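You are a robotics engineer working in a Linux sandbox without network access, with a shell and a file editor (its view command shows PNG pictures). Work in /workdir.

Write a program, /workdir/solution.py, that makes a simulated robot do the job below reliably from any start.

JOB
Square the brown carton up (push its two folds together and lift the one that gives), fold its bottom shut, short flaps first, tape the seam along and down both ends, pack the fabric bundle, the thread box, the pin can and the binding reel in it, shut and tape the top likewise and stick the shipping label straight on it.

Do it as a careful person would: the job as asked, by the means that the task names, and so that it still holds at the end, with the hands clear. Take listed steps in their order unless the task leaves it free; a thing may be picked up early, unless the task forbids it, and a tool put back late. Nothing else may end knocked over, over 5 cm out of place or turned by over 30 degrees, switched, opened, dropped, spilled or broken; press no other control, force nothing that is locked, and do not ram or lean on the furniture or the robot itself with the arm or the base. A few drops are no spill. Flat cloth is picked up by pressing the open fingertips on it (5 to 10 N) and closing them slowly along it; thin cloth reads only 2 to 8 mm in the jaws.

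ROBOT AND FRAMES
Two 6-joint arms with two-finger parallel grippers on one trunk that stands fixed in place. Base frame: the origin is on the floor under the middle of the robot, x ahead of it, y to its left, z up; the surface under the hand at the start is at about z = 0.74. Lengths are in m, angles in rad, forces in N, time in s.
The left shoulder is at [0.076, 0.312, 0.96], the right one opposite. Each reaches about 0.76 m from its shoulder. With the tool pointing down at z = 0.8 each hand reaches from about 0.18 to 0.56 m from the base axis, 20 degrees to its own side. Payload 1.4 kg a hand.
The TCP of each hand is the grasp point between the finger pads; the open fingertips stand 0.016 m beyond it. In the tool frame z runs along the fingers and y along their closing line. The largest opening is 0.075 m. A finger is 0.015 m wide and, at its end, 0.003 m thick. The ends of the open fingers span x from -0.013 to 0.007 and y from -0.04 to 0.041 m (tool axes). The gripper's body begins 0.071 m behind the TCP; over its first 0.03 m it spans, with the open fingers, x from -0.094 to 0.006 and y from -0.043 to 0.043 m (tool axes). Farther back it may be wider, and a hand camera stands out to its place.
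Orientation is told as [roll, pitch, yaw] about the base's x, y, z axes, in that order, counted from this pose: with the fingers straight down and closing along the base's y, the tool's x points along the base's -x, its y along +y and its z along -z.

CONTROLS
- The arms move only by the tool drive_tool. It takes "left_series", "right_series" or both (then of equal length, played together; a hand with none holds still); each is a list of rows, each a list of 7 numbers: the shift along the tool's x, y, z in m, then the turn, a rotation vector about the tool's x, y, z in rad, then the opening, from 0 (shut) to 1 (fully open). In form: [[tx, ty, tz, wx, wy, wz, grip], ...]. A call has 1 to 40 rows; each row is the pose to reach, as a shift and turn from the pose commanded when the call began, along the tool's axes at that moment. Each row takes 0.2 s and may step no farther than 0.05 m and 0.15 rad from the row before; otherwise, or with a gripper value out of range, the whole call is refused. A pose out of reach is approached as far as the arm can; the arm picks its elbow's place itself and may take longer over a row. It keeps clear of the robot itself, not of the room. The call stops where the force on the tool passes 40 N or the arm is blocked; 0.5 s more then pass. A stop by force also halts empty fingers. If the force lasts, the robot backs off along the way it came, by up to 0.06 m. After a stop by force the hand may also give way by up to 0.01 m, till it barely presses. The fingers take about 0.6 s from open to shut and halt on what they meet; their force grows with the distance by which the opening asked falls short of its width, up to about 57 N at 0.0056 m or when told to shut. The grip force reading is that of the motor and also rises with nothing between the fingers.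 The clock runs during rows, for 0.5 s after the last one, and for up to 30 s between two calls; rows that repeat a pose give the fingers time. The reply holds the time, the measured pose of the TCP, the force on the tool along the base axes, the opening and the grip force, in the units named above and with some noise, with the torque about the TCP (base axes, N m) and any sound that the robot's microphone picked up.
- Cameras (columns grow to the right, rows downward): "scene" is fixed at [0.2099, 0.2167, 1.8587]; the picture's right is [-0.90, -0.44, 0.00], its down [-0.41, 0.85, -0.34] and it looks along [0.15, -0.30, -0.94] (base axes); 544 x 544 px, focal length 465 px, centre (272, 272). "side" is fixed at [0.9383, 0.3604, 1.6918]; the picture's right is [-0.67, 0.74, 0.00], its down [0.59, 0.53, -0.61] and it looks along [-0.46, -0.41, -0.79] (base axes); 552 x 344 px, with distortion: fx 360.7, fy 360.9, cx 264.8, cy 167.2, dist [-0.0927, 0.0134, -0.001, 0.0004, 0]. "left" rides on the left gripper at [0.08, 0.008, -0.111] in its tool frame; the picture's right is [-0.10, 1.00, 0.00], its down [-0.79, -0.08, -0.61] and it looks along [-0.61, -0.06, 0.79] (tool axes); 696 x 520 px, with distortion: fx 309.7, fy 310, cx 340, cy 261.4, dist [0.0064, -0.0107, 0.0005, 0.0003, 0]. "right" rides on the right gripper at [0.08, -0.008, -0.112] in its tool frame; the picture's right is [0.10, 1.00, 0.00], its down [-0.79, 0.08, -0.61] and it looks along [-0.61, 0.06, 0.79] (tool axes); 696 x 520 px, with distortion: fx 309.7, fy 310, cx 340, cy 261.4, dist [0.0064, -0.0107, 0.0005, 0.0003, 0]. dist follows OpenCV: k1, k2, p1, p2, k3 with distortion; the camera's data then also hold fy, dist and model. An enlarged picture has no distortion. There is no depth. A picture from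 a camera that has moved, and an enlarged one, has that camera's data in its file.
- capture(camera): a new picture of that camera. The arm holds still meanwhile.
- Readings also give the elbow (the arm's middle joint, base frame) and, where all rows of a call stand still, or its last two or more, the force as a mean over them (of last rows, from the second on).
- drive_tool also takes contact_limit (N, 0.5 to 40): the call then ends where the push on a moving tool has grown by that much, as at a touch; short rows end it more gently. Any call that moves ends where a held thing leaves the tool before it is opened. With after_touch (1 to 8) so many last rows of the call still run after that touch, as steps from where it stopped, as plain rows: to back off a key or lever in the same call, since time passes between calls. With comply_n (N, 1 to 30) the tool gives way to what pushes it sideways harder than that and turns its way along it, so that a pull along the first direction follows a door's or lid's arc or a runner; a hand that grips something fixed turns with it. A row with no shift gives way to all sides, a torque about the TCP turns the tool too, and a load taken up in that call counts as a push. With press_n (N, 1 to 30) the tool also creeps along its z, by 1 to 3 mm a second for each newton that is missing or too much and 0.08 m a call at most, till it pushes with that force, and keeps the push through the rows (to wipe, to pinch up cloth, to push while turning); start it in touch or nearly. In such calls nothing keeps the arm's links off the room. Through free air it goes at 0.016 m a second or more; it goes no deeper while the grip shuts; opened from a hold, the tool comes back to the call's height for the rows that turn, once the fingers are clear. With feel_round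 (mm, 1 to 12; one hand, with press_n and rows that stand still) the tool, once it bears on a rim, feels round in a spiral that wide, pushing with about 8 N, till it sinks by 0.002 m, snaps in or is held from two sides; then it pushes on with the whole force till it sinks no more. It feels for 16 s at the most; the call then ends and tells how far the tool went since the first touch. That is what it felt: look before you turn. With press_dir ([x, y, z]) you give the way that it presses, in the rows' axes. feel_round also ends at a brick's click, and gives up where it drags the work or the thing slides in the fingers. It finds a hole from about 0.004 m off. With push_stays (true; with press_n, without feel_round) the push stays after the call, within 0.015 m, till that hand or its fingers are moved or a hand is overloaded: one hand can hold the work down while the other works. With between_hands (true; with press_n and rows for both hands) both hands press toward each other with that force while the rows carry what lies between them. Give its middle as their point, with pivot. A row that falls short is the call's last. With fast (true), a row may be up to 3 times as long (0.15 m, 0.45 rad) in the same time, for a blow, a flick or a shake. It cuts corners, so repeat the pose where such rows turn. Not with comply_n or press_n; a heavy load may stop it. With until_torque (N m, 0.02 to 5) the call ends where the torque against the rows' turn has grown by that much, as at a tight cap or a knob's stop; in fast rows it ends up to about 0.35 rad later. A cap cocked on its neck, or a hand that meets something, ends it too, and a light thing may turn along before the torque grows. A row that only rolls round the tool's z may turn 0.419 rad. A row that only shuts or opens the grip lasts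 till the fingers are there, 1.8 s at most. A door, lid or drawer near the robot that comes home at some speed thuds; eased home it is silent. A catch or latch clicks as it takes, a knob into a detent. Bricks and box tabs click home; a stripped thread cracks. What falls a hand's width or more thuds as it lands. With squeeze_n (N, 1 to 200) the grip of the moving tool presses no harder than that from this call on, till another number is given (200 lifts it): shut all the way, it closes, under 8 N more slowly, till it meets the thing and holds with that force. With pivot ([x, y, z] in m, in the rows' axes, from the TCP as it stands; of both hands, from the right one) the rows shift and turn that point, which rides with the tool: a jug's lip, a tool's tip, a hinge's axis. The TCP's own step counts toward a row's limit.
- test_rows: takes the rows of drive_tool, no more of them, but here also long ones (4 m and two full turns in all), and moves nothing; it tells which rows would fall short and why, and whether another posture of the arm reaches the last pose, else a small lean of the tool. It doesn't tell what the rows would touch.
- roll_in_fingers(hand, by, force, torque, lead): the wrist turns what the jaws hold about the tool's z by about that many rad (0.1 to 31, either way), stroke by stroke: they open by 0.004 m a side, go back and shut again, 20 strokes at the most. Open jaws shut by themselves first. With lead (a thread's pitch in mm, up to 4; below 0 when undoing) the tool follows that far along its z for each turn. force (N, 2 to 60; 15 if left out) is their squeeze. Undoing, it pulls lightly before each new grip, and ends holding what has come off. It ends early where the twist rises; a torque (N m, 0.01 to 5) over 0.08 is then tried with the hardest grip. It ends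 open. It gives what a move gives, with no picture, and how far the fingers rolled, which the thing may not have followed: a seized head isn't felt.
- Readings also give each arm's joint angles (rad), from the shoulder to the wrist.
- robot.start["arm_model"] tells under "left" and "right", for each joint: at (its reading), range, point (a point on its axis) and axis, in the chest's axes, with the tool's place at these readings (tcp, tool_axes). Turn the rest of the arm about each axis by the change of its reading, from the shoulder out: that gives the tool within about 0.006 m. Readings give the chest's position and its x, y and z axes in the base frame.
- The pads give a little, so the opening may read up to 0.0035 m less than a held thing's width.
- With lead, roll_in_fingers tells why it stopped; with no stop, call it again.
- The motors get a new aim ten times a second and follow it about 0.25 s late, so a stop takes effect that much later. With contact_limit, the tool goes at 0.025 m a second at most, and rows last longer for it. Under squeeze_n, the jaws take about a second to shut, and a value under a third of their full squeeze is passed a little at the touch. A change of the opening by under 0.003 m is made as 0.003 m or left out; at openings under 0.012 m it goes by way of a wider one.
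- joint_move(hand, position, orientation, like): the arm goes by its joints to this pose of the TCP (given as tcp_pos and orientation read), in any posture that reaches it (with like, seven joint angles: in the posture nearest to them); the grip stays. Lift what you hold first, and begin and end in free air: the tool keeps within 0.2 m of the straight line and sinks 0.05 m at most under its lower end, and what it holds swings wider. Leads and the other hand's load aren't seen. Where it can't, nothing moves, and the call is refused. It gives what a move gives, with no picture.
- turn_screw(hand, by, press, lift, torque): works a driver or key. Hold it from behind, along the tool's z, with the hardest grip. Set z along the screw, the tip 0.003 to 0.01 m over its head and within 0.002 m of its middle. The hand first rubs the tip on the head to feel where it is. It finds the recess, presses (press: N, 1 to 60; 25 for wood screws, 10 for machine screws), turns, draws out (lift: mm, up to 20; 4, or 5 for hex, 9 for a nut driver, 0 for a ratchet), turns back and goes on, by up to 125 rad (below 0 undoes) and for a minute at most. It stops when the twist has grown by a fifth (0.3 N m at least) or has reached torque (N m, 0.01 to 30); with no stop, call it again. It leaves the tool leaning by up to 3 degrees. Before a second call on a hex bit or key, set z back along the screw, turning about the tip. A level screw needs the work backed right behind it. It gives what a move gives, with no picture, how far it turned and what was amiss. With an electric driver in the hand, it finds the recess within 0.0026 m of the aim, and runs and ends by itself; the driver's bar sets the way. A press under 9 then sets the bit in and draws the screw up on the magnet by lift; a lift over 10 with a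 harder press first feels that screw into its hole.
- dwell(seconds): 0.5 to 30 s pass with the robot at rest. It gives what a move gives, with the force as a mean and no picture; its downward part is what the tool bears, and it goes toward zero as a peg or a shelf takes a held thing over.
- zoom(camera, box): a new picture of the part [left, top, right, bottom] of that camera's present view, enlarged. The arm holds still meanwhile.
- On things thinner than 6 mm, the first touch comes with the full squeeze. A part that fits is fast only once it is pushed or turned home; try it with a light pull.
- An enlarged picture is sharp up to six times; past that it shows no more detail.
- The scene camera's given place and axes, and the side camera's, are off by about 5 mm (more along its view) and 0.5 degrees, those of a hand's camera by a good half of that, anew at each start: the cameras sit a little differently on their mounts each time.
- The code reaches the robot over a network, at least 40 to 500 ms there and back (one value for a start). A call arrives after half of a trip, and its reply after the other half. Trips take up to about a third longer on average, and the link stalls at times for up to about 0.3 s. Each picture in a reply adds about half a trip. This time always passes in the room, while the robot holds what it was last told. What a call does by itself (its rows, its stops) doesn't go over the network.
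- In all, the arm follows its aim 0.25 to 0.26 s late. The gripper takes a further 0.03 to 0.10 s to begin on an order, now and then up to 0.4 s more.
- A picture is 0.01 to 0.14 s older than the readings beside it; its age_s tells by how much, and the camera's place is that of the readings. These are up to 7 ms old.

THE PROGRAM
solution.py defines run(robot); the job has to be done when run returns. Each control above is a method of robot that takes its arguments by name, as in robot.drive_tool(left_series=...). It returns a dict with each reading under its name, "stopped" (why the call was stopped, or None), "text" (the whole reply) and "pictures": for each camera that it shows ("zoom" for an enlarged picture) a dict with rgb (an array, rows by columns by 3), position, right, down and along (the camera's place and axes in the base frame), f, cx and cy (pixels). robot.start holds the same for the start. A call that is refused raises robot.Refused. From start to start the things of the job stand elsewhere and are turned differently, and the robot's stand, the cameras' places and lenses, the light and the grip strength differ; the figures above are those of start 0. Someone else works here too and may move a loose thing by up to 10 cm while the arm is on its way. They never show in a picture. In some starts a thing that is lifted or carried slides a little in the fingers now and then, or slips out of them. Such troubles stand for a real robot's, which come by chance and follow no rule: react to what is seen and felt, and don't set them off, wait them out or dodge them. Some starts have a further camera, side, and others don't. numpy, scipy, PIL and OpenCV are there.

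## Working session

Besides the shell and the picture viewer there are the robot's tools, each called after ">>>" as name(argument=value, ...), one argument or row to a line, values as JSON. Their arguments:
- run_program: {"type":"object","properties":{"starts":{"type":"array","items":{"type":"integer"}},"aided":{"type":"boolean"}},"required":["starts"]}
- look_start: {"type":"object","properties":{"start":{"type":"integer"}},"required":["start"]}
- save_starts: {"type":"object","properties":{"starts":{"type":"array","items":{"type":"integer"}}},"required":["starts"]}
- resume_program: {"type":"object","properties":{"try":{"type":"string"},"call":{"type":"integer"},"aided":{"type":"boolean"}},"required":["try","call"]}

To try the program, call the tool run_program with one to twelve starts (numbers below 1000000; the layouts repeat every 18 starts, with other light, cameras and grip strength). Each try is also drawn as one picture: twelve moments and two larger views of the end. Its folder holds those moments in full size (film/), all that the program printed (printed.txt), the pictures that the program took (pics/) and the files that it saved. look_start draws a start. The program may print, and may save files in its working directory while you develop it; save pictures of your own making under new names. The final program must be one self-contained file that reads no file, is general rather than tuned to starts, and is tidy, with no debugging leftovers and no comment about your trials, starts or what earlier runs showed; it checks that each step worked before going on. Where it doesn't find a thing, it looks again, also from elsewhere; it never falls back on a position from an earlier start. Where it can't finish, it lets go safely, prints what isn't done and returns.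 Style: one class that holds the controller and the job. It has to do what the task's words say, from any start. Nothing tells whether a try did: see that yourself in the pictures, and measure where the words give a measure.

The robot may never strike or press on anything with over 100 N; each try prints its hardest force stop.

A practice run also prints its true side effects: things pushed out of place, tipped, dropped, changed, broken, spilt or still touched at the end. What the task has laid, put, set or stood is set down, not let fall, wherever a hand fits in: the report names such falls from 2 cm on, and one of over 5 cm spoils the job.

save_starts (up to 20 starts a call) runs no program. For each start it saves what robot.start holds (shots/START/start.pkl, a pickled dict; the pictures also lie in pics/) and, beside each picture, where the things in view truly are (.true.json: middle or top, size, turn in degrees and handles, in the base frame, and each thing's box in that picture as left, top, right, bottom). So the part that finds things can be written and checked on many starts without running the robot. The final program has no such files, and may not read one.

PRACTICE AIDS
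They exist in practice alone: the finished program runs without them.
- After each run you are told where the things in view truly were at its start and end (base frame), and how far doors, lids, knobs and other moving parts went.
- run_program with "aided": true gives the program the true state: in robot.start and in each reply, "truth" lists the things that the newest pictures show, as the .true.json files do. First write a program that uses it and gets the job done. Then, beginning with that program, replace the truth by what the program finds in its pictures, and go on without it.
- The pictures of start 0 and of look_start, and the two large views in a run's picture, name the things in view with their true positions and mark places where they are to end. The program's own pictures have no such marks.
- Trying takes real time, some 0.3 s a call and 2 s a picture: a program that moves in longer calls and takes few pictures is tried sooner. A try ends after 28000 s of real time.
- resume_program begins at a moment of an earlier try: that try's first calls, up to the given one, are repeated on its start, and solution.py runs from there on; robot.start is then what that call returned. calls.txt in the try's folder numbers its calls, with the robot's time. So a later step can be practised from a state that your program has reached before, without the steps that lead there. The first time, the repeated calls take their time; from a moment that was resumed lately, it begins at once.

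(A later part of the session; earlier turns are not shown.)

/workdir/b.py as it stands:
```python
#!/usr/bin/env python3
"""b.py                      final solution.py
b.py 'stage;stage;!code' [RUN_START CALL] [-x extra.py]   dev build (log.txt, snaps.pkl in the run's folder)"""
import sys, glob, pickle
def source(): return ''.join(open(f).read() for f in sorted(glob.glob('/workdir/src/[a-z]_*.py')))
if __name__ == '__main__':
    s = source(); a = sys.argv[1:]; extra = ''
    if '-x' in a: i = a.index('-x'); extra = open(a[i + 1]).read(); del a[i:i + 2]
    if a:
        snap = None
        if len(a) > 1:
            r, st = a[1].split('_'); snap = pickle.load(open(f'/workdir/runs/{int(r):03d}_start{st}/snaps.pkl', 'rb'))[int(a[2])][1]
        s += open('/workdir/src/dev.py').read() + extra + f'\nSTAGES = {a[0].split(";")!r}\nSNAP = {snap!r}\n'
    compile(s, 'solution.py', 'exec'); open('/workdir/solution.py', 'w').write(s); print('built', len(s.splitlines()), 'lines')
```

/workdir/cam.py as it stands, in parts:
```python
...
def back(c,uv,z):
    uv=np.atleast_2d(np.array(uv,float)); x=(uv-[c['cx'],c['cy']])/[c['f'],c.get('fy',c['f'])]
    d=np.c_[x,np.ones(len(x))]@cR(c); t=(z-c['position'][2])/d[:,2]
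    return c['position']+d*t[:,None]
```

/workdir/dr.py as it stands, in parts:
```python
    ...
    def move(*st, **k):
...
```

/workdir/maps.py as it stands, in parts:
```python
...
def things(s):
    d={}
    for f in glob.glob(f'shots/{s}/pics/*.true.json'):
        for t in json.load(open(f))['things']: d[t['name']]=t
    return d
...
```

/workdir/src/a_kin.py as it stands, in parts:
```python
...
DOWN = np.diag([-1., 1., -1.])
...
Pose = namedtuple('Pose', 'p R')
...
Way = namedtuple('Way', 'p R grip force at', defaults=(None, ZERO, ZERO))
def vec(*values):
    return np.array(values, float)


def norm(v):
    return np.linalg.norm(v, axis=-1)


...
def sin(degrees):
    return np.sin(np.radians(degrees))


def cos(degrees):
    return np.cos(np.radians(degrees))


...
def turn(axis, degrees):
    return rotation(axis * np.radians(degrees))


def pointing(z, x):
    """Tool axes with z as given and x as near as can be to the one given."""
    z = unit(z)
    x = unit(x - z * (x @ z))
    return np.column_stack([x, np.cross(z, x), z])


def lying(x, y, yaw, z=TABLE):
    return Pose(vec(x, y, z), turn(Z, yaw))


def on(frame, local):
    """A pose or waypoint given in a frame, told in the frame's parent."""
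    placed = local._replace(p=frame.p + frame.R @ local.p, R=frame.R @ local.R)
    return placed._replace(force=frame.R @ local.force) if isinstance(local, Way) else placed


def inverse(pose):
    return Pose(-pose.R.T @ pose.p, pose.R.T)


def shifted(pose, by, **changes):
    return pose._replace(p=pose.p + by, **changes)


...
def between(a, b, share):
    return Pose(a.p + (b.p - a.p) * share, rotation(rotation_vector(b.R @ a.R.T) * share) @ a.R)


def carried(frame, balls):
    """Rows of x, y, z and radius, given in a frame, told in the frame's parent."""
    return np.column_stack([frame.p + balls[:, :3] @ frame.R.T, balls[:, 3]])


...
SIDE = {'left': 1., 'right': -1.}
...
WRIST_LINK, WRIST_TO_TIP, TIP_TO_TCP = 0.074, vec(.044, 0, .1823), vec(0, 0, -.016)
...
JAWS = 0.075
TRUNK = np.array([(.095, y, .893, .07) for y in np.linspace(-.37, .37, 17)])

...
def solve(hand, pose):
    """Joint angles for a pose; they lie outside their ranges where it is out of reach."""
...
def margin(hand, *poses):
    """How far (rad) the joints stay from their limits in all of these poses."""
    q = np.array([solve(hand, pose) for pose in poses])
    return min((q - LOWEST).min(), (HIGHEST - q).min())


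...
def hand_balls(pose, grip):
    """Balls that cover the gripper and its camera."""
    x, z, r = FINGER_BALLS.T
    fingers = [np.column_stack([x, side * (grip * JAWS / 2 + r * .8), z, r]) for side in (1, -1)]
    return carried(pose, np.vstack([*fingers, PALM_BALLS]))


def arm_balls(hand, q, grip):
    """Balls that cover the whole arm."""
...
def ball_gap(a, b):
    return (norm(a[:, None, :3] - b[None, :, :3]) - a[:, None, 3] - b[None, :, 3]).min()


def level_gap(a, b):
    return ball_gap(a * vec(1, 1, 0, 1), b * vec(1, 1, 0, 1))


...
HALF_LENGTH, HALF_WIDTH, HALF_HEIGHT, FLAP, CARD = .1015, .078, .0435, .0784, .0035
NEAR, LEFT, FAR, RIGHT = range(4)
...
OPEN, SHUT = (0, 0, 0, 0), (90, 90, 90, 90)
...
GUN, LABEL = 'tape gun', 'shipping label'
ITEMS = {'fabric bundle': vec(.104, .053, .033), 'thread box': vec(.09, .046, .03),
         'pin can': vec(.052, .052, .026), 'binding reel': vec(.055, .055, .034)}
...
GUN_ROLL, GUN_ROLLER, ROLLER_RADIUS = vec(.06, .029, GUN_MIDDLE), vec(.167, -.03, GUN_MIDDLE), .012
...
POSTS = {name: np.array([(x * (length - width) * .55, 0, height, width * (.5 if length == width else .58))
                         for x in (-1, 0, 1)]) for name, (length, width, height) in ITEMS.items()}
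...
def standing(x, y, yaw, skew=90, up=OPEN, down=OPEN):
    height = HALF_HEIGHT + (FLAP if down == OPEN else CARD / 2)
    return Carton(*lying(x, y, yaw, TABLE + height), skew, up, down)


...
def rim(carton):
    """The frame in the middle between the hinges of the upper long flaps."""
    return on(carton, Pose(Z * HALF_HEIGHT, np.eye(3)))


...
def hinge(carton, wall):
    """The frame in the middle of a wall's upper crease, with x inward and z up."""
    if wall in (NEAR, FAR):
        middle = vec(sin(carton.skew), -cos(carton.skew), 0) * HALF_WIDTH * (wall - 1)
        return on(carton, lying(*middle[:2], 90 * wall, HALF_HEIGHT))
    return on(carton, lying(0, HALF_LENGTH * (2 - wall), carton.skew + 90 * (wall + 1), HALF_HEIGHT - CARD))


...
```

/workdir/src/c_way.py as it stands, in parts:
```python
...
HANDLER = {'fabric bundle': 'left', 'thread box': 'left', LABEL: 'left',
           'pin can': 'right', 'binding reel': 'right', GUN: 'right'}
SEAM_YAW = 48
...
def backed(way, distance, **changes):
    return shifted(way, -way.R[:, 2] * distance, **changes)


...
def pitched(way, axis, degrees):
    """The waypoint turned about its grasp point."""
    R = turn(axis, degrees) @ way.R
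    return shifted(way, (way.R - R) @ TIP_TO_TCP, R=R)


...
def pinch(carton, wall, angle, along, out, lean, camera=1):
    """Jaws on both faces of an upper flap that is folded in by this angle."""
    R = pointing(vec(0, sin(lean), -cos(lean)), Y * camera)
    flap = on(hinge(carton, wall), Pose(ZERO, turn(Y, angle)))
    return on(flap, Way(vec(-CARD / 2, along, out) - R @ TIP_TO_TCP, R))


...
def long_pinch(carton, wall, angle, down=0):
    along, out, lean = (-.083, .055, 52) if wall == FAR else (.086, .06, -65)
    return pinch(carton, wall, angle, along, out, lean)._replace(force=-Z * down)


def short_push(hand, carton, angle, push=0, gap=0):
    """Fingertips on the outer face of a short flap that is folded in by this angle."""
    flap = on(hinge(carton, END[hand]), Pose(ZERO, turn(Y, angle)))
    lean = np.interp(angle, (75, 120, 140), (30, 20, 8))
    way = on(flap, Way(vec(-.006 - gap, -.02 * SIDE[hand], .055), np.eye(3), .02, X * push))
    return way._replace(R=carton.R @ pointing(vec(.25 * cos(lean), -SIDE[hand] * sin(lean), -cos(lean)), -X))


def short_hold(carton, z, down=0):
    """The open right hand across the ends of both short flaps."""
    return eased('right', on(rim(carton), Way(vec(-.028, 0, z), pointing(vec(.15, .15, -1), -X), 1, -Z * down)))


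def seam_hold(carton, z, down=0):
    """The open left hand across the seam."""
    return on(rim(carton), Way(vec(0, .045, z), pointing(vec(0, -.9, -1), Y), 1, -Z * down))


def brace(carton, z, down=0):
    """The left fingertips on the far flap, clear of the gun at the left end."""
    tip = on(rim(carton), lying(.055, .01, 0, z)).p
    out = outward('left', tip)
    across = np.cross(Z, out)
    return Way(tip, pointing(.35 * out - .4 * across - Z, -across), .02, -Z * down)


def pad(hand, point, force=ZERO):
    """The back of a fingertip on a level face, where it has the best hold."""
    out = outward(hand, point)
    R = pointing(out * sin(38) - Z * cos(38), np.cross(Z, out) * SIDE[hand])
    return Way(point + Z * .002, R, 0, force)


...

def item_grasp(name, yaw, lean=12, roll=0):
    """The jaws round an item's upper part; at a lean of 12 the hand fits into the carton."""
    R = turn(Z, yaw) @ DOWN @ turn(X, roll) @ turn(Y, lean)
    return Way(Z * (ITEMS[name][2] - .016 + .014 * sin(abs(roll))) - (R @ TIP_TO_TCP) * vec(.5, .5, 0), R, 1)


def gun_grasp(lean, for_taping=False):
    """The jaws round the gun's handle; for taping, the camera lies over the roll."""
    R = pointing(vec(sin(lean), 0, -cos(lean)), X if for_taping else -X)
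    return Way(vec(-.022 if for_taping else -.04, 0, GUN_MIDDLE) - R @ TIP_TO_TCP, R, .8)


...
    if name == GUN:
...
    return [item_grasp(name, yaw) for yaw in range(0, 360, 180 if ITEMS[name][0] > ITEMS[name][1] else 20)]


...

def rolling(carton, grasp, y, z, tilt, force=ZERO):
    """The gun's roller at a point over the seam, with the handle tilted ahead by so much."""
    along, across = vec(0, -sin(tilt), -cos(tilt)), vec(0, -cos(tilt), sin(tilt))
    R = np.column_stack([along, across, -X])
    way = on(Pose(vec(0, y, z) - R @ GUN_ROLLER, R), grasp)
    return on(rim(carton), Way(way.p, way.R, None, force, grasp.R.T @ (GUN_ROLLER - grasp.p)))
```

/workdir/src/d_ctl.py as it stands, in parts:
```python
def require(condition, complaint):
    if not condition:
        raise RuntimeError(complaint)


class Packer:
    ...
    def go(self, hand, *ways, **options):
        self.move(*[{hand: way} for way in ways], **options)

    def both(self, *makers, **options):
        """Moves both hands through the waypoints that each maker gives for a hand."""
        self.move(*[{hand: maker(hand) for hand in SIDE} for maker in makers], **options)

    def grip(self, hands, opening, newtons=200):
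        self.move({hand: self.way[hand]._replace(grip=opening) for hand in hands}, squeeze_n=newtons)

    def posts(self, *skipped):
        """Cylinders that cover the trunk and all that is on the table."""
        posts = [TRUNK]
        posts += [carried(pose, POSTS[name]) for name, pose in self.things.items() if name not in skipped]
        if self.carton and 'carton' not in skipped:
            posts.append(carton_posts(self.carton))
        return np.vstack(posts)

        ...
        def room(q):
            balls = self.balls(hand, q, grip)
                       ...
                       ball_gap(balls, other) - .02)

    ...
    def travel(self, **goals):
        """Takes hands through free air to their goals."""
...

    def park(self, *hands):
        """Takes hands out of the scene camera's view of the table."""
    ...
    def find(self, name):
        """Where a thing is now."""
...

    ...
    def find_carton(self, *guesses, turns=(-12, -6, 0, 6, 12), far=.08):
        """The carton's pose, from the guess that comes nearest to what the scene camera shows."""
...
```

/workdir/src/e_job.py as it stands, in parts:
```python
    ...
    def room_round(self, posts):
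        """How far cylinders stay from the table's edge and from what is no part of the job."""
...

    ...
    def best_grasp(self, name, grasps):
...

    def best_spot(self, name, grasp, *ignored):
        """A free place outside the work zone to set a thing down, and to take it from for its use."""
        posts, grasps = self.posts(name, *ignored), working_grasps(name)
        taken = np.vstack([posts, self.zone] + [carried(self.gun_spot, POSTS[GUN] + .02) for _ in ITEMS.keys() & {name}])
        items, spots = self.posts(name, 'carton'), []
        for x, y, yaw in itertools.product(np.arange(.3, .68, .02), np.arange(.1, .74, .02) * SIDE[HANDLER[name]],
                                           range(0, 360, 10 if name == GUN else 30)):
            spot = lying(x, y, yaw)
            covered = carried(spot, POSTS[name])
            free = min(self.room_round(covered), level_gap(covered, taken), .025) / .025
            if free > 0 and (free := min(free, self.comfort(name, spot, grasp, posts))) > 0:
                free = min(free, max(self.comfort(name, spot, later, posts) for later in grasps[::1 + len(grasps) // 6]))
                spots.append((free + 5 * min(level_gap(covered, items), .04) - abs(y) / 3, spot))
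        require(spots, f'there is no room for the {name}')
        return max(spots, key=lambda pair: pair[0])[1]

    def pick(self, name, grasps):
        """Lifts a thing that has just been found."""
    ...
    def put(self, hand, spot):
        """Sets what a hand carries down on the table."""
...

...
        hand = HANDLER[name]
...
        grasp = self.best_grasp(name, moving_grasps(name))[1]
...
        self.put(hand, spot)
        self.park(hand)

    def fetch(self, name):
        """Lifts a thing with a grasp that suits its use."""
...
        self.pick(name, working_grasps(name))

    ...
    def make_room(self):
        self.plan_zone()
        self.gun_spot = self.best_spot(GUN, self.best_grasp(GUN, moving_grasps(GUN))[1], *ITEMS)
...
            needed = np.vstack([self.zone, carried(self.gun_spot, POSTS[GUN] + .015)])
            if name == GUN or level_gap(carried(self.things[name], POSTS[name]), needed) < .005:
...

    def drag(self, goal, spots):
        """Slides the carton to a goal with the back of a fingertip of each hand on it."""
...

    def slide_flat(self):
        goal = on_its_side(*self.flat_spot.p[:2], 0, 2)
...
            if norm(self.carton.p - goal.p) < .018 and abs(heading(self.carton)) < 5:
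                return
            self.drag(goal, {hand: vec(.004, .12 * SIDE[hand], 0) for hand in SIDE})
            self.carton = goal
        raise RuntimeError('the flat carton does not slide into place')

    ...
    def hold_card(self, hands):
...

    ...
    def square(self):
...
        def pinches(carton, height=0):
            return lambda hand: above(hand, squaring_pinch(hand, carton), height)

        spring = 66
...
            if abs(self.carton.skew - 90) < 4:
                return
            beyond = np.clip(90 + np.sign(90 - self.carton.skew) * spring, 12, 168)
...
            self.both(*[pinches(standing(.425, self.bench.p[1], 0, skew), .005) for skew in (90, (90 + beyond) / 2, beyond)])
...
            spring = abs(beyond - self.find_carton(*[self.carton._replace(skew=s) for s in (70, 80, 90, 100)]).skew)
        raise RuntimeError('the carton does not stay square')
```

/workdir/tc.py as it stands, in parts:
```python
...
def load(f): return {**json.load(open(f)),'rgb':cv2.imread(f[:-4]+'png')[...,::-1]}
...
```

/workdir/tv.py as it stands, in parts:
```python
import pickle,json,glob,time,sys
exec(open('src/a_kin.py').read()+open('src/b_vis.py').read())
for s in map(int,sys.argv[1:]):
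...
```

```bash
cd /workdir; sed -n '2,12p' runs/062_start1/log.txt | cut -c1-330 | grep -v SEEN; sed -n '/CAL/,$p' runs/062_start1/log.txt | cut -c1-170 | head -100
```

```text
1 travel  r[272 -47 999] e[2 3 -1] r1 o0.0 C[471 113 746] y33 t0 s2  
0.13 right hand would fall short: row 10 (row 10: the arm would meet the robot's body; short by 0.01 m and 0.0 rad; no clear posture reaches the last pose from here)
0.16 right hand would fall short: row 10 (row 10: the arm would meet the robot's body; short by 0.01 m and 0.0 rad; no clear posture reaches the last pose from here)
0.175 every row is in reach
0.19 every row is in reach
6 travel  l[175 544 989] e[1 -1 -1] r1 o75.0 r[174 -546 990] e[0 -1 0] r0 o0.0 C[471 113 746] y33 t0 s2  
7 park  l[174 545 989] e[0 0 -1] r1 o75.0 C[471 113 746] y33 t0 s2  
8 park  r[173 -546 990] e[-1 -1 0] r0 o0.0 C[471 113 746] y33 t0 s2  
== get_bearings @8
  CAL [-0.5 -0.9  2.3  1.8  0.2 -3.2][8 -2 4 -2 0 1] [ 0.   0.1  0.4 -0.8 -0.2  3.2][-6 -1 1 -2 0 0] [-0.001  0.002  0.012 -0.012 -0.001 -0.006] 3s
53   SEEN fabric bundle [258 420] y108 true [265 421 756] y-73.0 t0
53   SEEN thread box [389 450] y71 true [398 448 755] y-110.0 t0
53   SEEN pin can [430 -290] y90 true [427 -296 753] y-135.0 t0
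53   SEEN binding reel [397 -181] y0 true [397 -185 757] y115.0 t0
53   SEEN tape gun [630 -123] y11 true [627 -135 769] y10.0 t0
53   SEEN shipping label [528 454] y-23 true [538 452 815] y-113.0 t0
54   SEEN C[466 117 746] y33.6 s2.0 up(0, 0, 0, 0) fit 0.94 true C[471 113 746] y33 t0 s2  0s
== make_room @54
  ZONE flat [480 10] bench [455 -20] edge [ 0.272 -0.17 ]
  SPOT tape gun [520 -420] 50 4s
55   SEEN binding reel [397 -181] y0 true [397 -185 757] y115.0 t0
  SPOT binding reel [400 -380] 0 1s
56 travel  r[397 -179 811] e[2 2 3] r1 o75.0 C[471 113 746] y33 t0 s2  
57   like 0.71
58 pick  r[394 -179 758] e[-2 2 0] r0 o75.0 C[471 113 746] y33 t0 s2  
59 grip  r[393 -179 757] e[-2 2 -1] r0 o54.1 C[471 113 746] y33 t0 s2  
60 pick  r[395 -179 804] e[-1 2 -4] r0 o54.1 C[471 113 746] y33 t0 s2  
61 travel  r[395 -382 806] e[-1 -2 -1] r0 o54.1 C[471 113 746] y33 t0 s2  
62 put  r[395 -381 757] e[-1 -1 0] r0 o54.1 C[471 113 746] y33 t0 s2  
63 put  r[395 -381 757] e[-1 -1 0] r0 o54.1 C[471 113 746] y33 t0 s2  
64 grip  r[395 -381 757] e[-1 -1 0] r0 o75.0 C[471 113 746] y33 t0 s2  
65 put  r[394 -382 806] e[-2 -2 -1] r0 o75.0 C[471 113 746] y33 t0 s2  
66 travel  r[173 -545 988] e[-1 0 -2] r0 o75.0 C[471 113 746] y33 t0 s2  
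67   SEEN tape gun [629 -123] y11 true [627 -135 769] y10.0 t0
  SPOT tape gun [520 -420] 50 3s
68 travel  r[566 -152 804] e[-2 1 0] r0 o60.0 C[471 113 746] y33 t0 s2  
69   like 0.79
70 pick  r[567 -151 755] e[-1 2 1] r0 o60.0 C[471 113 746] y33 t0 s2  
71 grip  r[567 -153 753] e[-1 0 0] r1 o21.8 C[471 113 746] y33 t0 s2  
72 pick  r[565 -154 797] e[-4 0 -6] r1 o21.8 C[471 113 746] y33 t0 s2  
73 travel  r[497 -451 805] e[1 -3 2] r1 o21.8 C[471 113 746] y33 t0 s2  
74 put  r[496 -450 754] e[-1 -2 1] r0 o21.8 C[471 113 746] y33 t0 s2  
75 put  r[495 -451 753] e[-1 -2 0] r0 o21.8 C[471 113 746] y33 t0 s2  
76 grip  r[495 -450 753] e[-1 -1 0] r0 o59.8 C[471 113 746] y33 t0 s2  
77 put  r[496 -449 802] e[0 0 -1] r0 o59.8 C[471 113 746] y33 t0 s2  
78 travel  r[174 -544 988] e[0 1 -2] r1 o59.8 C[471 113 746] y33 t0 s2  
== slide_flat @78
79   SEEN C[466 117 746] y33.6 s2.0 up(0, 0, 0, 0) fit 0.94 true C[471 113 746] y33 t0 s2  0s
80 travel  l[398 216 790] e[-1 -1 -2] r1 o0.0 r[530 18 790] e[-3 1 -2] r0 o0.0 C[471 113 746] y33 t0 s2  
81 drag  l[483 127 755] e[3 -3 3] r1 o0.0 r[476 -107 750] e[-4 3 -2] r1 o0.0 C[490 7 746] y-3 t0 s2  
82 drag  l[480 128 791] e[0 -2 -1] r1 o0.0 r[479 -111 789] e[-1 -1 -3] r1 o0.0 C[489 7 746] y-2 t0 s2  
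83 travel  l[172 546 988] e[-2 1 -2] r0 o0.0 r[175 -544 990] e[1 1 0] r0 o0.0 C[489 7 746] y-2 t0 s2  
84   SEEN C[485 11 746] y-1.5 s2.0 up(0, 0, 0, 0) fit 0.90 true C[489 7 746] y-2 t0 s2  0s
== open_carton @84
85   SEEN C[485 11 746] y-1.5 s2.0 up(0, 0, 0, 0) fit 0.93 true C[489 7 746] y-2 t0 s2  0s
86 travel  l[492 204 780] e[1 -1 2] r0 o38.4 r[480 -175 781] e[0 3 1] r0 o0.0 C[489 7 746] y-2 t0 s2  
87 open_carton  l[490 204 742] e[-1 -1 19] r0 o38.1 r[479 -176 738] e[-1 2 13] r0 o0.0 C[489 7 746] y-2 t0 s2  
88 push  l[488 194 745] e[-2 8 1] r1 o38.4 r[479 -174 739] e[-1 1 -1] r0 o0.0 C[489 4 746] y-2 t0 s2  
89 push  l[488 191 745] e[-2 5 2] r1 o38.4 r[478 -172 739] e[-2 3 -1] r0 o0.0 C[489 4 746] y-2 t0 s2  
90 push  l[488 190 767] e[-2 5 -6] r1 o38.4 r[479 -171 739] e[-2 5 -1] r0 o0.0 C[489 4 757] y-2 t3 s2  
91 push  l[488 185 797] e[-1 4 -7] r0 o38.4 r[478 -169 739] e[-2 7 -1] r1 o0.0 C[489 4 772] y-2 t8 s2  
92 push  l[490 178 830] e[1 4 -3] r0 o38.4 r[479 -168 739] e[-1 8 -1] r1 o0.0 C[490 1 789] y-3 t14 s2  
93 push  l[489 137 880] e[0 -28 17] r6 o38.4 r[479 -167 739] e[-1 9 -1] r1 o0.0 C[489 -21 816] y-3 t43 s45  
94 open_carton  l[485 -53 943] e[2 -10 3] r2 o38.4 r[478 -176 739] e[-2 5 -1] r0 o0.0 C[484 -120 843] y-3 t103 s103  
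95 open_carton  l[488 168 843] e[-1 2 0] r1 o38.4 r[478 -178 739] e[-2 3 -1] r1 o0.0 C[488 -10 794] y-3 t30 s30  
96 open_carton  l[489 191 880] e[0 1 -2] r1 o38.4 r[478 -205 779] e[-2 1 -1] r0 o0.0 C[490 18 784] y-2 t0 s31  
97 travel  l[172 545 990] e[-2 0 0] r0 o38.4 r[173 -545 989] e[-1 0 -1] r0 o0.0 C[490 18 784] y-2 t0 s31  
98   SEEN C[485 22 785] y-1.3 s32.3 up(0, 0, 0, 0) fit 0.91 true C[490 18 784] y-2 t0 s31  0s
== erect @98
99 travel  r[353 -16 843] e[0 1 -1] r0 o52.2 C[490 18 784] y-2 t0 s31  
100 stand_up  r[405 19 823] e[1 1 0] r0 o52.2 C[490 18 784] y-2 t0 s31  
101 grip  r[407 20 826] e[3 2 3] r1 o2.7 C[486 23 785] y-4 t13 s13 bb-8 
102 stand_up  r[465 -25 950] e[2 2 5] r1 o2.6 C[416 -32 869] y-1 t91 s40  
103 grip  r[464 -26 945] e[1 0 0] r0 o37.6 C[414 -37 862] y-2 t90 s40  
104 stand_up  r[463 -60 996] e[-1 1 -1] r0 o37.6 C[414 -37 862] y-2 t90 s40  
105 travel  r[174 -545 988] e[0 0 -2] r0 o37.6 C[414 -37 862] y-2 t90 s40  
106   SEEN C[412 -34 862] y-1.4 s38.9 up(0, 0, 0, 0) fit 0.74 true C[414 -37 862] y-2 t90 s40  0s
== square @106
107 travel  l[405 82 998] e[-3 2 0] r0 o45.4 r[398 -123 997] e[-2 2 -1] r0 o44.5 C[414 -37 862] y-2 t90 s40  
108 square  l[407 80 933] e[-1 0 5] r0 o45.2 r[399 -124 927] e[-1 1 -2] r0 o44.5 C[412 -37 863] y-2 t89 s40  
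109 grip  l[406 80 930] e[-2 0 2] r0 o2.6 r[399 -125 925] e[-1 0 -3] r0 o2.6 C[416 -36 862] y-1 t90 s38  
110 square  l[395 66 933] e[-22 -3 -1] r6 o2.7 r[440 -136 932] e[19 -1 -1] r5 o2.7 C[430 -28 868] y14 t89 s135 lb6 rb3 bb-3 
111 square  l[437 85 931] e[-4 2 2] r1 o2.6 r[443 -125 931] e[1 -1 2] r0 o2.6 C[456 -26 865] y3 t91 s86  
112 grip  l[441 83 929] e[0 0 0] r0 o37.6 r[441 -124 929] e[0 -1 0] r0 o37.6 C[454 -27 862] y4 t90 s85  
113 square  l[441 83 999] e[0 0 0] r0 o37.6 r[441 -124 998] e[0 -1 0] r0 o37.6 C[454 -27 862] y4 t90 s85  
114 travel  l[173 541 989] e[-1 -4 -1] r1 o37.6 r[174 -546 991] e[0 -1 1] r0 o37.6 C[454 -27 862] y4 t90 s85  
115   SEEN C[452 -22 862] y4.9 s84.1 up(0, 0, 0, 0) fit 0.80 true C[454 -27 862] y4 t90 s85  0s
116 travel  l[430 80 998] e[0 0 -1] r0 o44.5 r[447 -123 996] e[0 2 -2] r0 o44.5 C[454 -27 862] y4 t90 s85  
117 square  l[429 81 926] e[-1 0 -3] r1 o44.5 r[446 -123 926] e[-1 2 -2] r0 o44.5 C[454 -27 862] y4 t90 s85  
118 grip  l[429 83 926] e[-1 3 -2] r1 o2.6 r[445 -125 925] e[-2 0 -3] r1 o2.6 C[454 -24 862] y4 t90 s84  
119 square  l[388 60 932] e[-31 -8 -1] r8 o2.7 r[449 -133 935] e[27 2 1] r7 o2.9 C[431 -30 871] y19 t88 s135 lb6 rb4 bb-3 
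120 square  l[432 86 928] e[-9 3 -1] r2 o2.6 r[446 -125 930] e[4 -2 2] r1 o2.6 C[455 -24 866] y3 t90 s85  
121 grip  l[437 83 928] e[-4 0 -1] r1 o37.6 r[444 -124 929] e[3 0 0] r1 o37.6 C[454 -25 862] y4 t90 s85  
122 square  l[440 82 1000] e[-1 -1 1] r1 o37.6 r[442 -124 999] e[1 -1 0] r0 o37.6 C[454 -25 862] y4 t90 s85  
123 travel  l[172 542 989] e[-2 -3 -1] r1 o37.6 r[173 -544 989] e[-1 1 -1] r0 o37.6 C[454 -25 862] y4 t90 s85  
124   SEEN C[452 -21 862] y4.6 s84.7 up(0, 0, 0, 0) fit 0.80 true C[454 -25 862] y4 t90 s85  0s
125 travel  l[430 79 997] e[0 -4 -1] r0 o44.5 r[443 -123 996] e[-3 1 -2] r0 o44.5 C[454 -25 862] y4 t90 s85  
126 square  l[429 82 927] e[-1 -1 -2] r0 o44.5 r[444 -123 926] e[-2 1 -2] r0 o44.5 C[454 -25 862] y4 t90 s85  
127 grip  l[428 84 926] e[-2 1 -2] r1 o2.6 r[445 -124 926] e[-1 -1 -2] r1 o2.6 C[454 -23 862] y4 t90 s85  
128 square  l[385 57 931] e[-35 -11 -2] r9 o2.7 r[459 -129 939] e[35 6 6] r9 o3.2 C[436 -29 872] y23 t86 s135 lb7 rb4 bb-4 
129 square  l[430 86 926] e[-11 3 -2] r3 o2.6 r[449 -125 932] e[8 -1 4] r2 o2.6 C[456 -24 865] y4 t90 s84  
130 grip  l[438 82 926] e[-3 -2 -2] r1 o37.6 r[444 -124 930] e[3 0 2] r1 o37.6 C[456 -26 862] y4 t90 s84  
131 square  l[440 82 998] e[-2 -2 0] r1 o37.6 r[440 -125 998] e[-1 -2 0] r0 o37.6 C[456 -26 862] y4 t90 s84  
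132 travel  l[175 541 990] e[1 -4 0] r1 o37.6 r[174 -543 990] e[0 2 0] r0 o37.6 C[456 -26 862] y4 t90 s84  
133   SEEN C[453 -22 862] y5.1 s83.9 up(0, 0, 0, 0) fit 0.80 true C[456 -26 862] y4 t90 s84  0s
134 travel  l[432 80 997] e[1 -1 -2] r0 o44.5 r[449 -123 998] e[0 2 0] r0 o44.5 C[456 -26 862] y4 t90 s84  
135 square  l[431 80 929] e[0 -1 0] r0 o44.5 r[448 -123 926] e[-1 1 -3] r1 o44.5 C[456 -26 862] y4 t90 s84  
136 grip  l[430 83 927] e[-1 2 -1] r1 o2.6 r[447 -125 926] e[-1 0 -3] r1 o2.6 C[456 -24 862] y4 t90 s84  
137 square  l[384 60 930] e[-37 -9 -4] r9 o2.7 r[460 -128 939] e[36 7 6] r9 o3.2 C[434 -30 871] y24 t88 s135 lb7 rb5 bb-4 
```

```bash
cd /workdir
python3 - <<'E'
s=open('src/a_kin.py').read()
s=s.replace("(.095, y, .893, .07)","(.095, y, .855, .07)")
open('src/a_kin.py','w').write(s)
s=open('src/c_way.py').read()
a=s.index("def item_grasp"); b=s.index("def gun_grasp")
s=s[:a]+'''def item_grasp(name, yaw, lean):
    """The jaws round an item's upper part."""
    R = turn(Z, yaw) @ DOWN @ turn(Y, lean)
    return Way(Z * (ITEMS[name][2] - .016) - (R @ TIP_TO_TCP) * vec(.5, .5, 0), R, 1)


'''+s[b:]
a=s.index("def working_grasps"); b=s.index("def rolling")
s=s[:a]+'''def item_grasps(name, *leans):
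    yaws = range(0, 360, 180 if ITEMS[name][0] > ITEMS[name][1] else 30)
    return [item_grasp(name, yaw, lean) for lean in leans for yaw in yaws]


def working_grasps(name):
    """The grasps with which the gun can tape, or the hand with an item fits into the carton."""
    return [gun_grasp(15, True)] if name == GUN else item_grasps(name, 12)


def moving_grasps(name):
    return [gun_grasp(lean) for lean in (15, 25, 35, 0)] if name == GUN else item_grasps(name, 12, -12, -28)


'''+s[b:]
open('src/c_way.py','w').write(s)
s=open('src/e_job.py').read()
a=s.index("    def relocate("); b=s.index("    def fetch(")
s=s[:a]+'''    def drag(self, start, goal, spots):
        """Slides a thing to a goal with the back of a fingertip on each of these spots of it."""
        def spot(hand, share):
            return on(between(start, goal, share), Pose(spots[hand], np.eye(3))).p

        def pads(share, height, down, pull=0):
            return {hand: pad(hand, spot(hand, share) + Z * height,
                              np.tanh((spot(hand, 1) - spot(hand, 0)) / .02) * pull - Z * down) for hand in spots}

        self.travel(**pads(0, .03, 0))
        self.move(pads(0, 0, 0), pads(0, 0, 4), *[pads(share / 4, 0, 4, 1.5) for share in range(1, 5)],
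                  pads(1, 0, 4), step=.01)
        self.move(pads(1, .03, 0))

    def pull_clear(self, name):
        """Slides an item that lies too far out, or too near to something, to where it can be grasped."""
        def merit(goal):
            path = np.vstack([carried(between(item, goal, share / 4), POSTS[name]) for share in range(1, 5)])
            if level_gap(path, others) < leeway or self.room_round(path) < 0:
                return -np.inf
            comfort = max(self.comfort(name, goal, grasp, others) for grasp in moving_grasps(name))
            return max(comfort, -5) + .3 * (level_gap(path[-3:], self.zone) > .01) - 3 * norm(goal.p - item.p)

        item, others = self.things[name], self.posts(name, 'carton' if self.carton.skew < 3 else None)
        leeway = min(level_gap(carried(item, POSTS[name]), others) - .003, .005)
        goal = max((on(item, lying(far * cos(angle), far * sin(angle), 0, 0))
                    for far in (.04, .07, .1, .13) for angle in range(0, 360, 15)), key=merit)
        self.drag(item, goal, {HANDLER[name]: Z * ITEMS[name][2]})
        self.things[name] = goal
        self.park()

    def relocate(self, name):
        """Moves a thing out of the work zone, to where it lies well for its use."""
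        self.find(name)
        comfort, grasp = self.best_grasp(name, moving_grasps(name))
        if comfort < .3 and name in ITEMS:
            return self.pull_clear(name)
        spot = self.best_spot(name, grasp)
        self.pick(name, [grasp])
        self.put(HANDLER[name], spot)
        self.park()

'''+s[b:]
s=s.replace('''        self.find(name)
        if self.best_grasp(name, working_grasps(name))[0] < .2:
            self.relocate(name)
            self.find(name)
''','''        for _ in range(4):
            self.find(name)
            if self.best_grasp(name, working_grasps(name))[0] > .3:
                break
            self.relocate(name)
''')
a=s.index("        for name in [*ITEMS, GUN]:"); b=s.index("    def slide_flat")
s=s[:a]+'''        needed = np.vstack([self.zone, carried(self.gun_spot, POSTS[GUN] + vec(0, 0, 0, .015))])
        for name in [*ITEMS] * 3:
            if level_gap(carried(self.things[name], POSTS[name]), needed) < .005:
                self.relocate(name)
                self.find(name)
        self.relocate(GUN)

'''+s[b:]
s=s.replace("carried(self.gun_spot, POSTS[GUN] + .02)","carried(self.gun_spot, POSTS[GUN] + vec(0, 0, 0, .02))")
s=s.replace("self.drag(goal, {","self.drag(self.carton, goal, {")
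a=s.index("        spring = 66")
s=s[:a].replace('"""Bends the walls beyond square by as much as they spring back."""','"""Bends the walls well beyond square, since they spring back."""')+'''        self.travel(**{hand: pinches(self.carton, .07)(hand)._replace(grip=.6) for hand in SIDE})
        self.both(pinches(self.carton), step=.015)
        self.hold_card(SIDE)
        self.both(*[pinches(standing(.425, self.bench.p[1], 0, skew), .005) for skew in (90, 120, 152)])
        self.carton = standing(*self.bench.p[:2], 0)
        self.both(pinches(standing(.425, self.bench.p[1], 0), .005), pinches(self.carton, .015), pinches(self.carton))
        self.grip(SIDE, .5)
        self.both(pinches(self.carton, .07))
        self.find_carton(*[self.carton._replace(skew=skew) for skew in (60, 75, 85)])
        require(self.carton.skew > 76, 'the carton does not stay square')

    def fold_short_flaps(self):
        """Pushes both short flaps in at once, as far beyond level as there is room."""
        def pushes(angle, push=0, gap=0):
            return lambda hand: short_push(hand, carton, angle, push, gap)

        carton = self.carton
        last = 142 if carton.down == OPEN else 122
        self.travel(**{hand: short_push(hand, carton, 0, gap=.025) for hand in SIDE})
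        self.both(pushes(0), pushes(15, 3), pushes(35, 6), pushes(60, 6), pushes(90, 5), step=.01)
        self.both(pushes(110, 4), pushes(last, 4), step=.01)
        self.both(pushes(110), pushes(85), pushes(60), pushes(40, gap=.02), step=.015)
        self.carton = carton._replace(skew=90, up=(0, last / 2, 0, last / 2))
        self.find_carton(self.carton)

    def pinch_long_flap(self, wall):
        way = long_pinch(self.carton, wall, 0)._replace(grip=.6)
        if wall == FAR:
            way = pitched(way, hinge(self.carton, wall).R[:, 1], 10)
        self.travel(left=backed(way, .06))
        self.go('left', way, step=.015)
        self.hold_card(['left'])

    def crease_long_flap(self, wall, angle, yaw, last):
        """Turns the carton on the bench by its pinched flap, folds that down and lets it go."""
        start = self.carton
        goal = standing(*self.bench.p[:2], yaw, 90, start.up, start.down)
        self.go('left', *[long_pinch(goal._replace(**between(start, goal, share / 3)._asdict()), wall, angle)
                          for share in (1, 2, 3)], step=.01)
        self.go('left', *[long_pinch(goal, wall, a, 2 + a / 14) for a in np.linspace(angle, last, 6)[1:]], step=.01)
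        self.go('left', long_pinch(goal, wall, 62, 2), long_pinch(goal, wall, 48), step=.012)
        self.grip(['left'], .3)
        self.go('left', backed(self.way['left'], .06))
        self.carton = goal._replace(up=(40 if wall == NEAR else 0, 85, 40, 85))
        self.find_carton(self.carton)

    def fold_far_flap(self):
        """Starts the far long flap over the short ones, which the right hand holds down."""
        self.travel(right=short_hold(self.carton, .07))
        self.go('right', short_hold(self.carton, .03), short_hold(self.carton, -.018, 4), step=.01)
        self.pinch_long_flap(FAR)
        self.go('left', *[long_pinch(self.carton, FAR, angle, 2) for angle in (25, 40, 55)], step=.01)
        self.go('right', short_hold(self.carton, .03), shifted(short_hold(self.carton, .1), -Y * .02))
        self.park('right')
        self.crease_long_flap(FAR, 55, 30, 84)

    def fold_near_flap(self):
        self.pinch_long_flap(NEAR)
        self.crease_long_flap(NEAR, 0, SEAM_YAW, 88)

    def tape(self):
        """Rolls tape up the right end, along the seam and down the left end, and cuts it."""
        def roll(*points, step=.006):
            self.go('right', *[rolling(carton, self.load['right'][1], y, z, tilt, vec(0, ahead, -down))
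                               for y, z, tilt, ahead, down in points], step=step)

        carton, wall, top = self.carton, HALF_LENGTH + CARD + ROLLER_RADIUS, CARD + ROLLER_RADIUS
        self.fetch(GUN)
        self.travel(left=seam_hold(carton, .075))
        self.go('left', seam_hold(carton, .035), seam_hold(carton, .02, 4), seam_hold(carton, .004, 8),
                seam_hold(carton, .004, 20), step=.008)
        self.travel(right=rolling(carton, self.load['right'][1], -wall - .035, -.05, 0))
        roll((-wall - .004, -.05, 0, 0, 0), (-wall, -.05, 0, 6.5, 0))
        roll((-wall, -.008, 0, 6.5, 0))
        roll(*[(ROLLER_RADIUS - wall - top * cos(a), top * sin(a), 0, 6 * cos(a), 6 * sin(a)) for a in (10, 35, 60, 90)])
        roll((-.02, top, 0, 0, 6))
        self.go('left', seam_hold(carton, .006), seam_hold(carton, .04), step=.01)
        self.go('left', brace(carton, .03), by_joints=True)
        self.go('left', brace(carton, .004), brace(carton, .004, 18), step=.008)
        roll((.04, top, 25, 0, 6), (wall - top, top, 55, 0, 6))
        roll(*[(wall - ROLLER_RADIUS + top * cos(a), top * sin(a), 55, -6 * cos(a), 6 * sin(a)) for a in (60, 35, 10)])
        roll((wall, -.008, 55, -6, 0), (wall, -.06, 55, -6, 0))
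'''
open('src/e_job.py','w').write(s)
E
export OMP_NUM_THREADS=1; Q=-q python3 dr.py 'make_room;open_carton;erect;square;fold_short_flaps;fold_far_flap;fold_near_flap;tape' 0 1 3 15 16 2| cut -c1-900
```

```text
0: 349s fold_far_flap/crease_long_flap margin left j6 -0.086; fold_far_flap/crease_long_flap a pose is out of reach of the left hand 0.000; fold_far_flap/crease_long_flap margin left j4 -0.110; crease_long_flap/grip margin left j6 -0.086; fold_near_flap/crease_long_flap margin left j4 -0.059; tape/roll arms -0.045
1: 345s fold_far_flap/crease_long_flap margin left j6 -0.086; fold_far_flap/crease_long_flap a pose is out of reach of the left hand 0.000; fold_far_flap/crease_long_flap margin left j4 -0.110; crease_long_flap/grip margin left j6 -0.086; fold_near_flap/crease_long_flap margin left j4 -0.059; tape/roll arms -0.045
3: 384s stand_up/travel trunk left 0.007; fold_far_flap/crease_long_flap margin left j6 -0.151; fold_far_flap/crease_long_flap margin left j4 -0.016; crease_long_flap/grip margin left j6 -0.147; fold_near_flap/crease_long_flap margin left j4 0.003; tape/roll arms -0.046
15: 394s relocate/pick feeder left 0.011; pick/grip feeder left 0.011; fold_far_flap/crease_long_flap margin left j6 -0.086; fold_far_flap/crease_long_flap a pose is out of reach of the left hand 0.000; fold_far_flap/crease_long_flap margin left j4 -0.110; crease_long_flap/grip margin left j6 -0.086; fold_near_flap/crease_long_flap margin left j4 -0.059; tape/roll arms -0.045
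16: 4s relocate/best_spot there is no room for the fabric bundle 0.000; EXC 1:], g, {'self': P})
                                    ~~~~^^^^^^^^^^^^^^^^^^^^^^^^^^^^^^^^^^^^^^^^^^^^^^^^^^^^^^^^^^^^^^^^^^^^^^^^^^^^^^^^^^^^^^^^^^^
  File "<string>", line 1, in <module>
  File "<string>", line 1299, in make_room
  File "<string>", line 1252, in relocate
  File "<string>", line 1481, in g
  File "<string>", line 1179, in best_spot
ValueError: max() iterable argument is empty
 0.000
2: 403s fold_far_flap/crease_long_flap margin left j6 -0.086; fold_far_flap/crease_long_flap a pose is out of reach of the left hand 0.000; fold_far_flap/crease_long_flap margin left j4 -0.110; crease_long_flap/grip margin left j6 -0.086; fold_near_flap/crease_long_flap margin left j4 -0.059; tape/roll arms -0.045
```

```bash
cd /workdir; cat > t.py <<'E'
import b; exec(b.source())
for down in (OPEN,SHUT):
  for wall,al,out,sg,angs in ((FAR,-.083,.055,1,(55,70,84)),(NEAR,.086,.06,-1,(0,45,88))):
    for lean in (40,52,65,75):
      r=[]
      for yaw in (0,10,20,30,40,48):
        r.append(min(margin('left',*[pinch(standing(x,y,yaw,90,OPEN,down),wall,a,al,out,lean*sg) for a in (angs if yaw or wall==NEAR else (10,55))]) for x,y in ((.47,-.02),(.47,-.08))))
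      print(down[0],wall,lean,np.round(r,2))
E
python3 t.py
```

```text
0 2 40 [ 0.1   0.08  0.01 -0.12 -0.29 -0.47]
0 2 52 [ 0.07  0.11  0.01 -0.07 -0.17 -0.28]
0 2 65 [-0.03  0.12  0.04 -0.07 -0.14 -0.17]
0 2 75 [-0.21  0.07  0.01 -0.04 -0.14 -0.2 ]
0 0 40 [-1.25 -1.23 -1.2  -1.01  0.05  0.21]
0 0 52 [-1.24 -1.21 -1.09  0.05  0.25  0.14]
0 0 65 [-1.23 -1.1   0.07  0.21  0.08 -0.01]
0 0 75 [-1.19  0.05  0.22  0.08 -0.03 -0.11]
90 2 40 [ 0.1  -0.18 -0.27 -0.31 -0.29 -0.47]
90 2 52 [ 0.07 -0.13 -0.26 -0.35 -0.38 -0.36]
90 2 65 [-0.03 -0.04 -0.19 -0.33 -0.42 -0.45]
90 2 75 [-0.21  0.04 -0.13 -0.28 -0.41 -0.48]
90 0 40 [-1.13 -1.11 -1.06 -0.91  0.05  0.13]
90 0 52 [-1.12 -1.08 -0.95  0.05  0.06 -0.07]
90 0 65 [-1.1  -0.96  0.07  0.03 -0.13 -0.24]
90 0 75 [-1.05  0.05  0.04 -0.12 -0.26 -0.36]
```

```bash
cd /workdir; cat > t2.py <<'E'
import b; exec(b.source())
from scipy.optimize import differential_evolution as de
g=gun_grasp(15,True)
def gb(c,y,z,t):
    w=rolling(c,g,y,z,t); return np.vstack([arm_balls('right',solve('right',w),.3),carried(on(w,inverse(g)),GB)]),margin('right',w)
GB=np.array([(x,0,.029,.018) for x in np.linspace(-.113,0,6)]+[(.06+.028*cos(a),.029+.028*sin(a),.029,.033) for a in range(0,360,60)]+[(.13,-.005,.029,.027),(.16,-.022,.029,.028)])
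P1=[(-.117,-.05,0),(-.1,.015,0),(-.02,.015,0),(.04,.015,25),(.1,.015,55)]; P2=[(.117,0,55),(.117,-.06,55),(.12,-.06,25)]
for yaw in (40,48,56):
  for bx in (.455,.48):
    C=[standing(bx,y,yaw,90,SHUT,d) for y in (-.02,-.08) for d in (OPEN,SHUT)]
    print(yaw,bx,'gun margins',np.round([min(gb(c,*p)[1] for c in C) for p in P1+P2],2),'hold',round(min(margin('left',seam_hold(c,z)) for c in C for z in (0,.07)),2),round(min(ball_gap(gb(c,*P1[2])[0],arm_balls('left',solve('left',seam_hold(c,0)),1)) for c in C),3))
    B=[np.vstack([gb(c,*p)[0] for p in P2]) for c in C]
    def way(c,x): return on(rim(c),Way(vec(x[0],x[1],.004),pointing(vec(x[2],x[3],-1),turn(Z,x[4])@X)))
    def f(x): return -min(min(ball_gap(Bc,arm_balls('left',solve('left',w:=way(c,x)),0)),margin('left',w,shifted(w,Z*.025))/2) for c,Bc in zip(C,B))
    r=de(f,[(-.06,.06),(-.08,.08),(-1.2,1.2),(-1.2,1.2),(-180,180)],maxiter=40,popsize=8,seed=1,polish=False); print('   brace',r.x.round(3),round(-r.fun,3),np.round([min(ball_gap(gb(c,*p)[0],arm_balls('left',solve('left',way(c,r.x)),0)) for c in C) for p in P1],3))
E
python3 t2.py
```

```text
40 0.455 gun margins [0.89 0.93 0.88 0.74 0.66 0.63 0.55 0.66] hold 0.98 0.053
   brace [ 6.00000e-02  8.00000e-02 -5.70000e-01 -8.25000e-01 -1.31908e+02] 0.029 [0.188 0.167 0.094 0.04  0.02 ]
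40 0.48 gun margins [0.89 0.93 0.98 0.8  0.71 0.68 0.54 0.71] hold 0.94 0.053
   brace [ 6.00000e-02  7.90000e-02 -3.90000e-01 -5.50000e-01 -1.40546e+02] 0.026 [0.187 0.166 0.093 0.01  0.008]
48 0.455 gun margins [0.76 0.79 0.95 0.67 0.65 0.66 0.39 0.52] hold 0.98 0.053
   brace [ 5.9000e-02  5.3000e-02 -9.0600e-01 -1.1860e+00  8.7047e+01] 0.035 [0.165 0.142 0.071 0.032 0.041]
48 0.48 gun margins [0.76 0.78 0.93 0.74 0.68 0.65 0.39 0.57] hold 0.95 0.053
   brace [ 6.0000e-02  5.3000e-02 -8.7900e-01 -1.1940e+00  9.2155e+01] 0.036 [0.165 0.143 0.072 0.033 0.037]
56 0.455 gun margins [0.64 0.66 0.78 0.63 0.46 0.46 0.25 0.4 ] hold 0.96 0.053
   brace [ 5.90000e-02  3.60000e-02 -1.19000e+00 -4.32000e-01 -1.68053e+02] 0.054 [0.146 0.124 0.057 0.033 0.057]
56 0.48 gun margins [0.63 0.66 0.77 0.69 0.48 0.48 0.25 0.45] hold 0.94 0.053
   brace [ 5.70000e-02  3.70000e-02 -1.19600e+00 -3.79000e-01 -1.69025e+02] 0.052 [0.146 0.124 0.057 0.031 0.055]
```

```bash
cd /workdir; cat > t.py <<'E'
import b; exec(b.source())
def m(wall,lean,yaws,angs,xs=(.445,.475)):
    al,out,sg=(-.083,.055,1) if wall==FAR else (.086,.06,-1)
    return [round(float(min(margin('left',*[pinch(standing(x,y,yaw,90,OPEN,d),wall,a,al,out,lean*sg) for a in angs]) for x in xs for y in (-.02,-.08) for d in (OPEN,SHUT))),2) for yaw in yaws]
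for lean in (45,52,58,65):
    print('far',lean,'crease',m(FAR,lean,(-8,-4,0,4,8),(10,55,84)),'carry',m(FAR,lean,(20,28,35),(45,)),'near crease',m(NEAR,lean+7,(20,25,30,35),(0,45,88)),'carry',m(NEAR,lean+7,(45,52,58),(45,)))
E
python3 t.py; python3 - <<'E'
s=open('/workdir/t2.py').read(); exec(s[:s.index('for yaw in')])
C=[standing(.46,y,yaw,90,SHUT,d) for y in (-.02,-.08) for d in (OPEN,SHUT) for yaw in (47,56)]
B=[np.vstack([gb(c,*p)[0] for p in P1[3:]+P2]) for c in C]
def way(c,x): return on(rim(c),Way(vec(x[0],x[1],.004),pointing(vec(x[2],x[3],-1),turn(Z,x[4])@X)))
def f(x): return -min(min(ball_gap(Bc,arm_balls('left',solve('left',w:=way(c,x)),0)),margin('left',w,shifted(w,Z*.025))/2, hand_balls(w,0)[16:,2].min()-w.p[2]) for c,Bc in zip(C,B))
for lo,hi in ((60,130),(150,220)):
  r=de(f,[(.04,.06),(-.02,.08),(-1.5,0),(-1.5,0),(lo,hi)],maxiter=25,popsize=6,seed=1,polish=False); print(r.x.round(3).tolist(),r.fun)
E
```

```text
far 45 crease [0.01, -0.05, -0.12, -0.18, -0.23] carry [-0.09, -0.21, -0.32] near crease [-1.09, -0.01, 0.05, 0.08] carry [0.69, 0.62, 0.58]
far 52 crease [0.07, 0.0, -0.06, -0.13, -0.19] carry [-0.08, -0.18, -0.27] near crease [-0.01, 0.07, 0.04, -0.06] carry [0.57, 0.51, 0.48]
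far 58 crease [0.13, 0.05, -0.02, -0.08, -0.17] carry [-0.08, -0.16, -0.24] near crease [0.07, 0.03, -0.07, -0.15] carry [0.49, 0.44, 0.42]
far 65 crease [0.19, 0.06, -0.05, -0.15, -0.25] carry [-0.09, -0.16, -0.23] near crease [0.0, -0.09, -0.17, -0.25] carry [0.27, 0.22, 0.2]
[0.06, 0.065, -0.801, -1.051, 97.433] -0.033327496796539985
[0.06, 0.071, -0.605, -0.444, 213.314] -0.021869680111562206
```

```bash
cd /workdir; cat >> t.py <<'E'
print()
for lean in (40,45,52,58,65): print('far',lean,'crease',m(FAR,lean,(-30,-25,-20,-15,-10),(0,10,55,84)),m(FAR,lean,(-30,-25,-20,-15,-10),(10,55,84)))
for yaw in (0,10,20,28):
    C=[standing(x,y,yaw,90,OPEN,d) for x in (.445,.475) for y in (-.02,-.08) for d in (OPEN,SHUT)]
    print(yaw,'push',[round(min(margin(h,short_push(h,c,a)) for c in C for a in (0,45,90,120,140)),2) for h in SIDE],end=' right far ')
    for lean in (40,52,65):
        print([round(float(min(margin('right',pinch(c,FAR,a,.083,.055,-lean,-1)) for c in C)),2) for a in (0,10,55,84)],end=' ')
    print('left hold',[round(float(min(margin('left',on(rim(c),Way(vec(-.028,0,z),pointing(vec(t,-.15,-1),-X)))) for c in C for z in (-.018,.03))),2) for t in (.15,.3)])
E
python3 t.py | tail -9
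```

```text
far 40 crease [-0.28, -0.23, -0.19, -0.14, -0.1] [-0.14, -0.1, -0.1, -0.1, -0.1]
far 45 crease [-0.3, -0.25, -0.2, -0.14, -0.1] [-0.17, -0.11, -0.1, -0.1, -0.1]
far 52 crease [-0.35, -0.28, -0.21, -0.14, -0.1] [-0.22, -0.15, -0.1, -0.1, 0.11]
far 58 crease [-0.41, -0.33, -0.24, -0.15, -0.1] [-0.29, -0.2, -0.1, -0.1, 0.16]
far 65 crease [-0.5, -0.4, -0.29, -0.17, -0.1] [-0.4, -0.28, -0.16, -0.1, 0.22]
0 push [np.float64(0.54), np.float64(0.52)] right far [0.05, 0.33, 0.38, -0.18] [0.12, 0.35, 0.4, -0.08] [0.13, 0.35, 0.34, 0.04] left hold [-0.1, -0.1]
10 push [np.float64(0.55), np.float64(0.31)] right far [-0.26, 0.03, 0.52, -0.02] [-0.3, -0.14, 0.46, 0.1] [-0.39, -0.26, 0.24, 0.16] left hold [-0.1, -0.1]
20 push [np.float64(0.55), np.float64(0.03)] right far [-0.33, -0.21, 0.57, 0.16] [-0.41, -0.3, 0.37, 0.23] [-0.56, -0.48, 0.21, 0.03] left hold [-0.1, -0.1]
28 push [np.float64(0.52), np.float64(-0.26)] right far [-0.39, -0.27, 0.5, 0.31] [-0.49, -0.39, 0.33, 0.12] [-0.66, -0.6, -0.36, -0.77] left hold [-0.1, -0.1]
```

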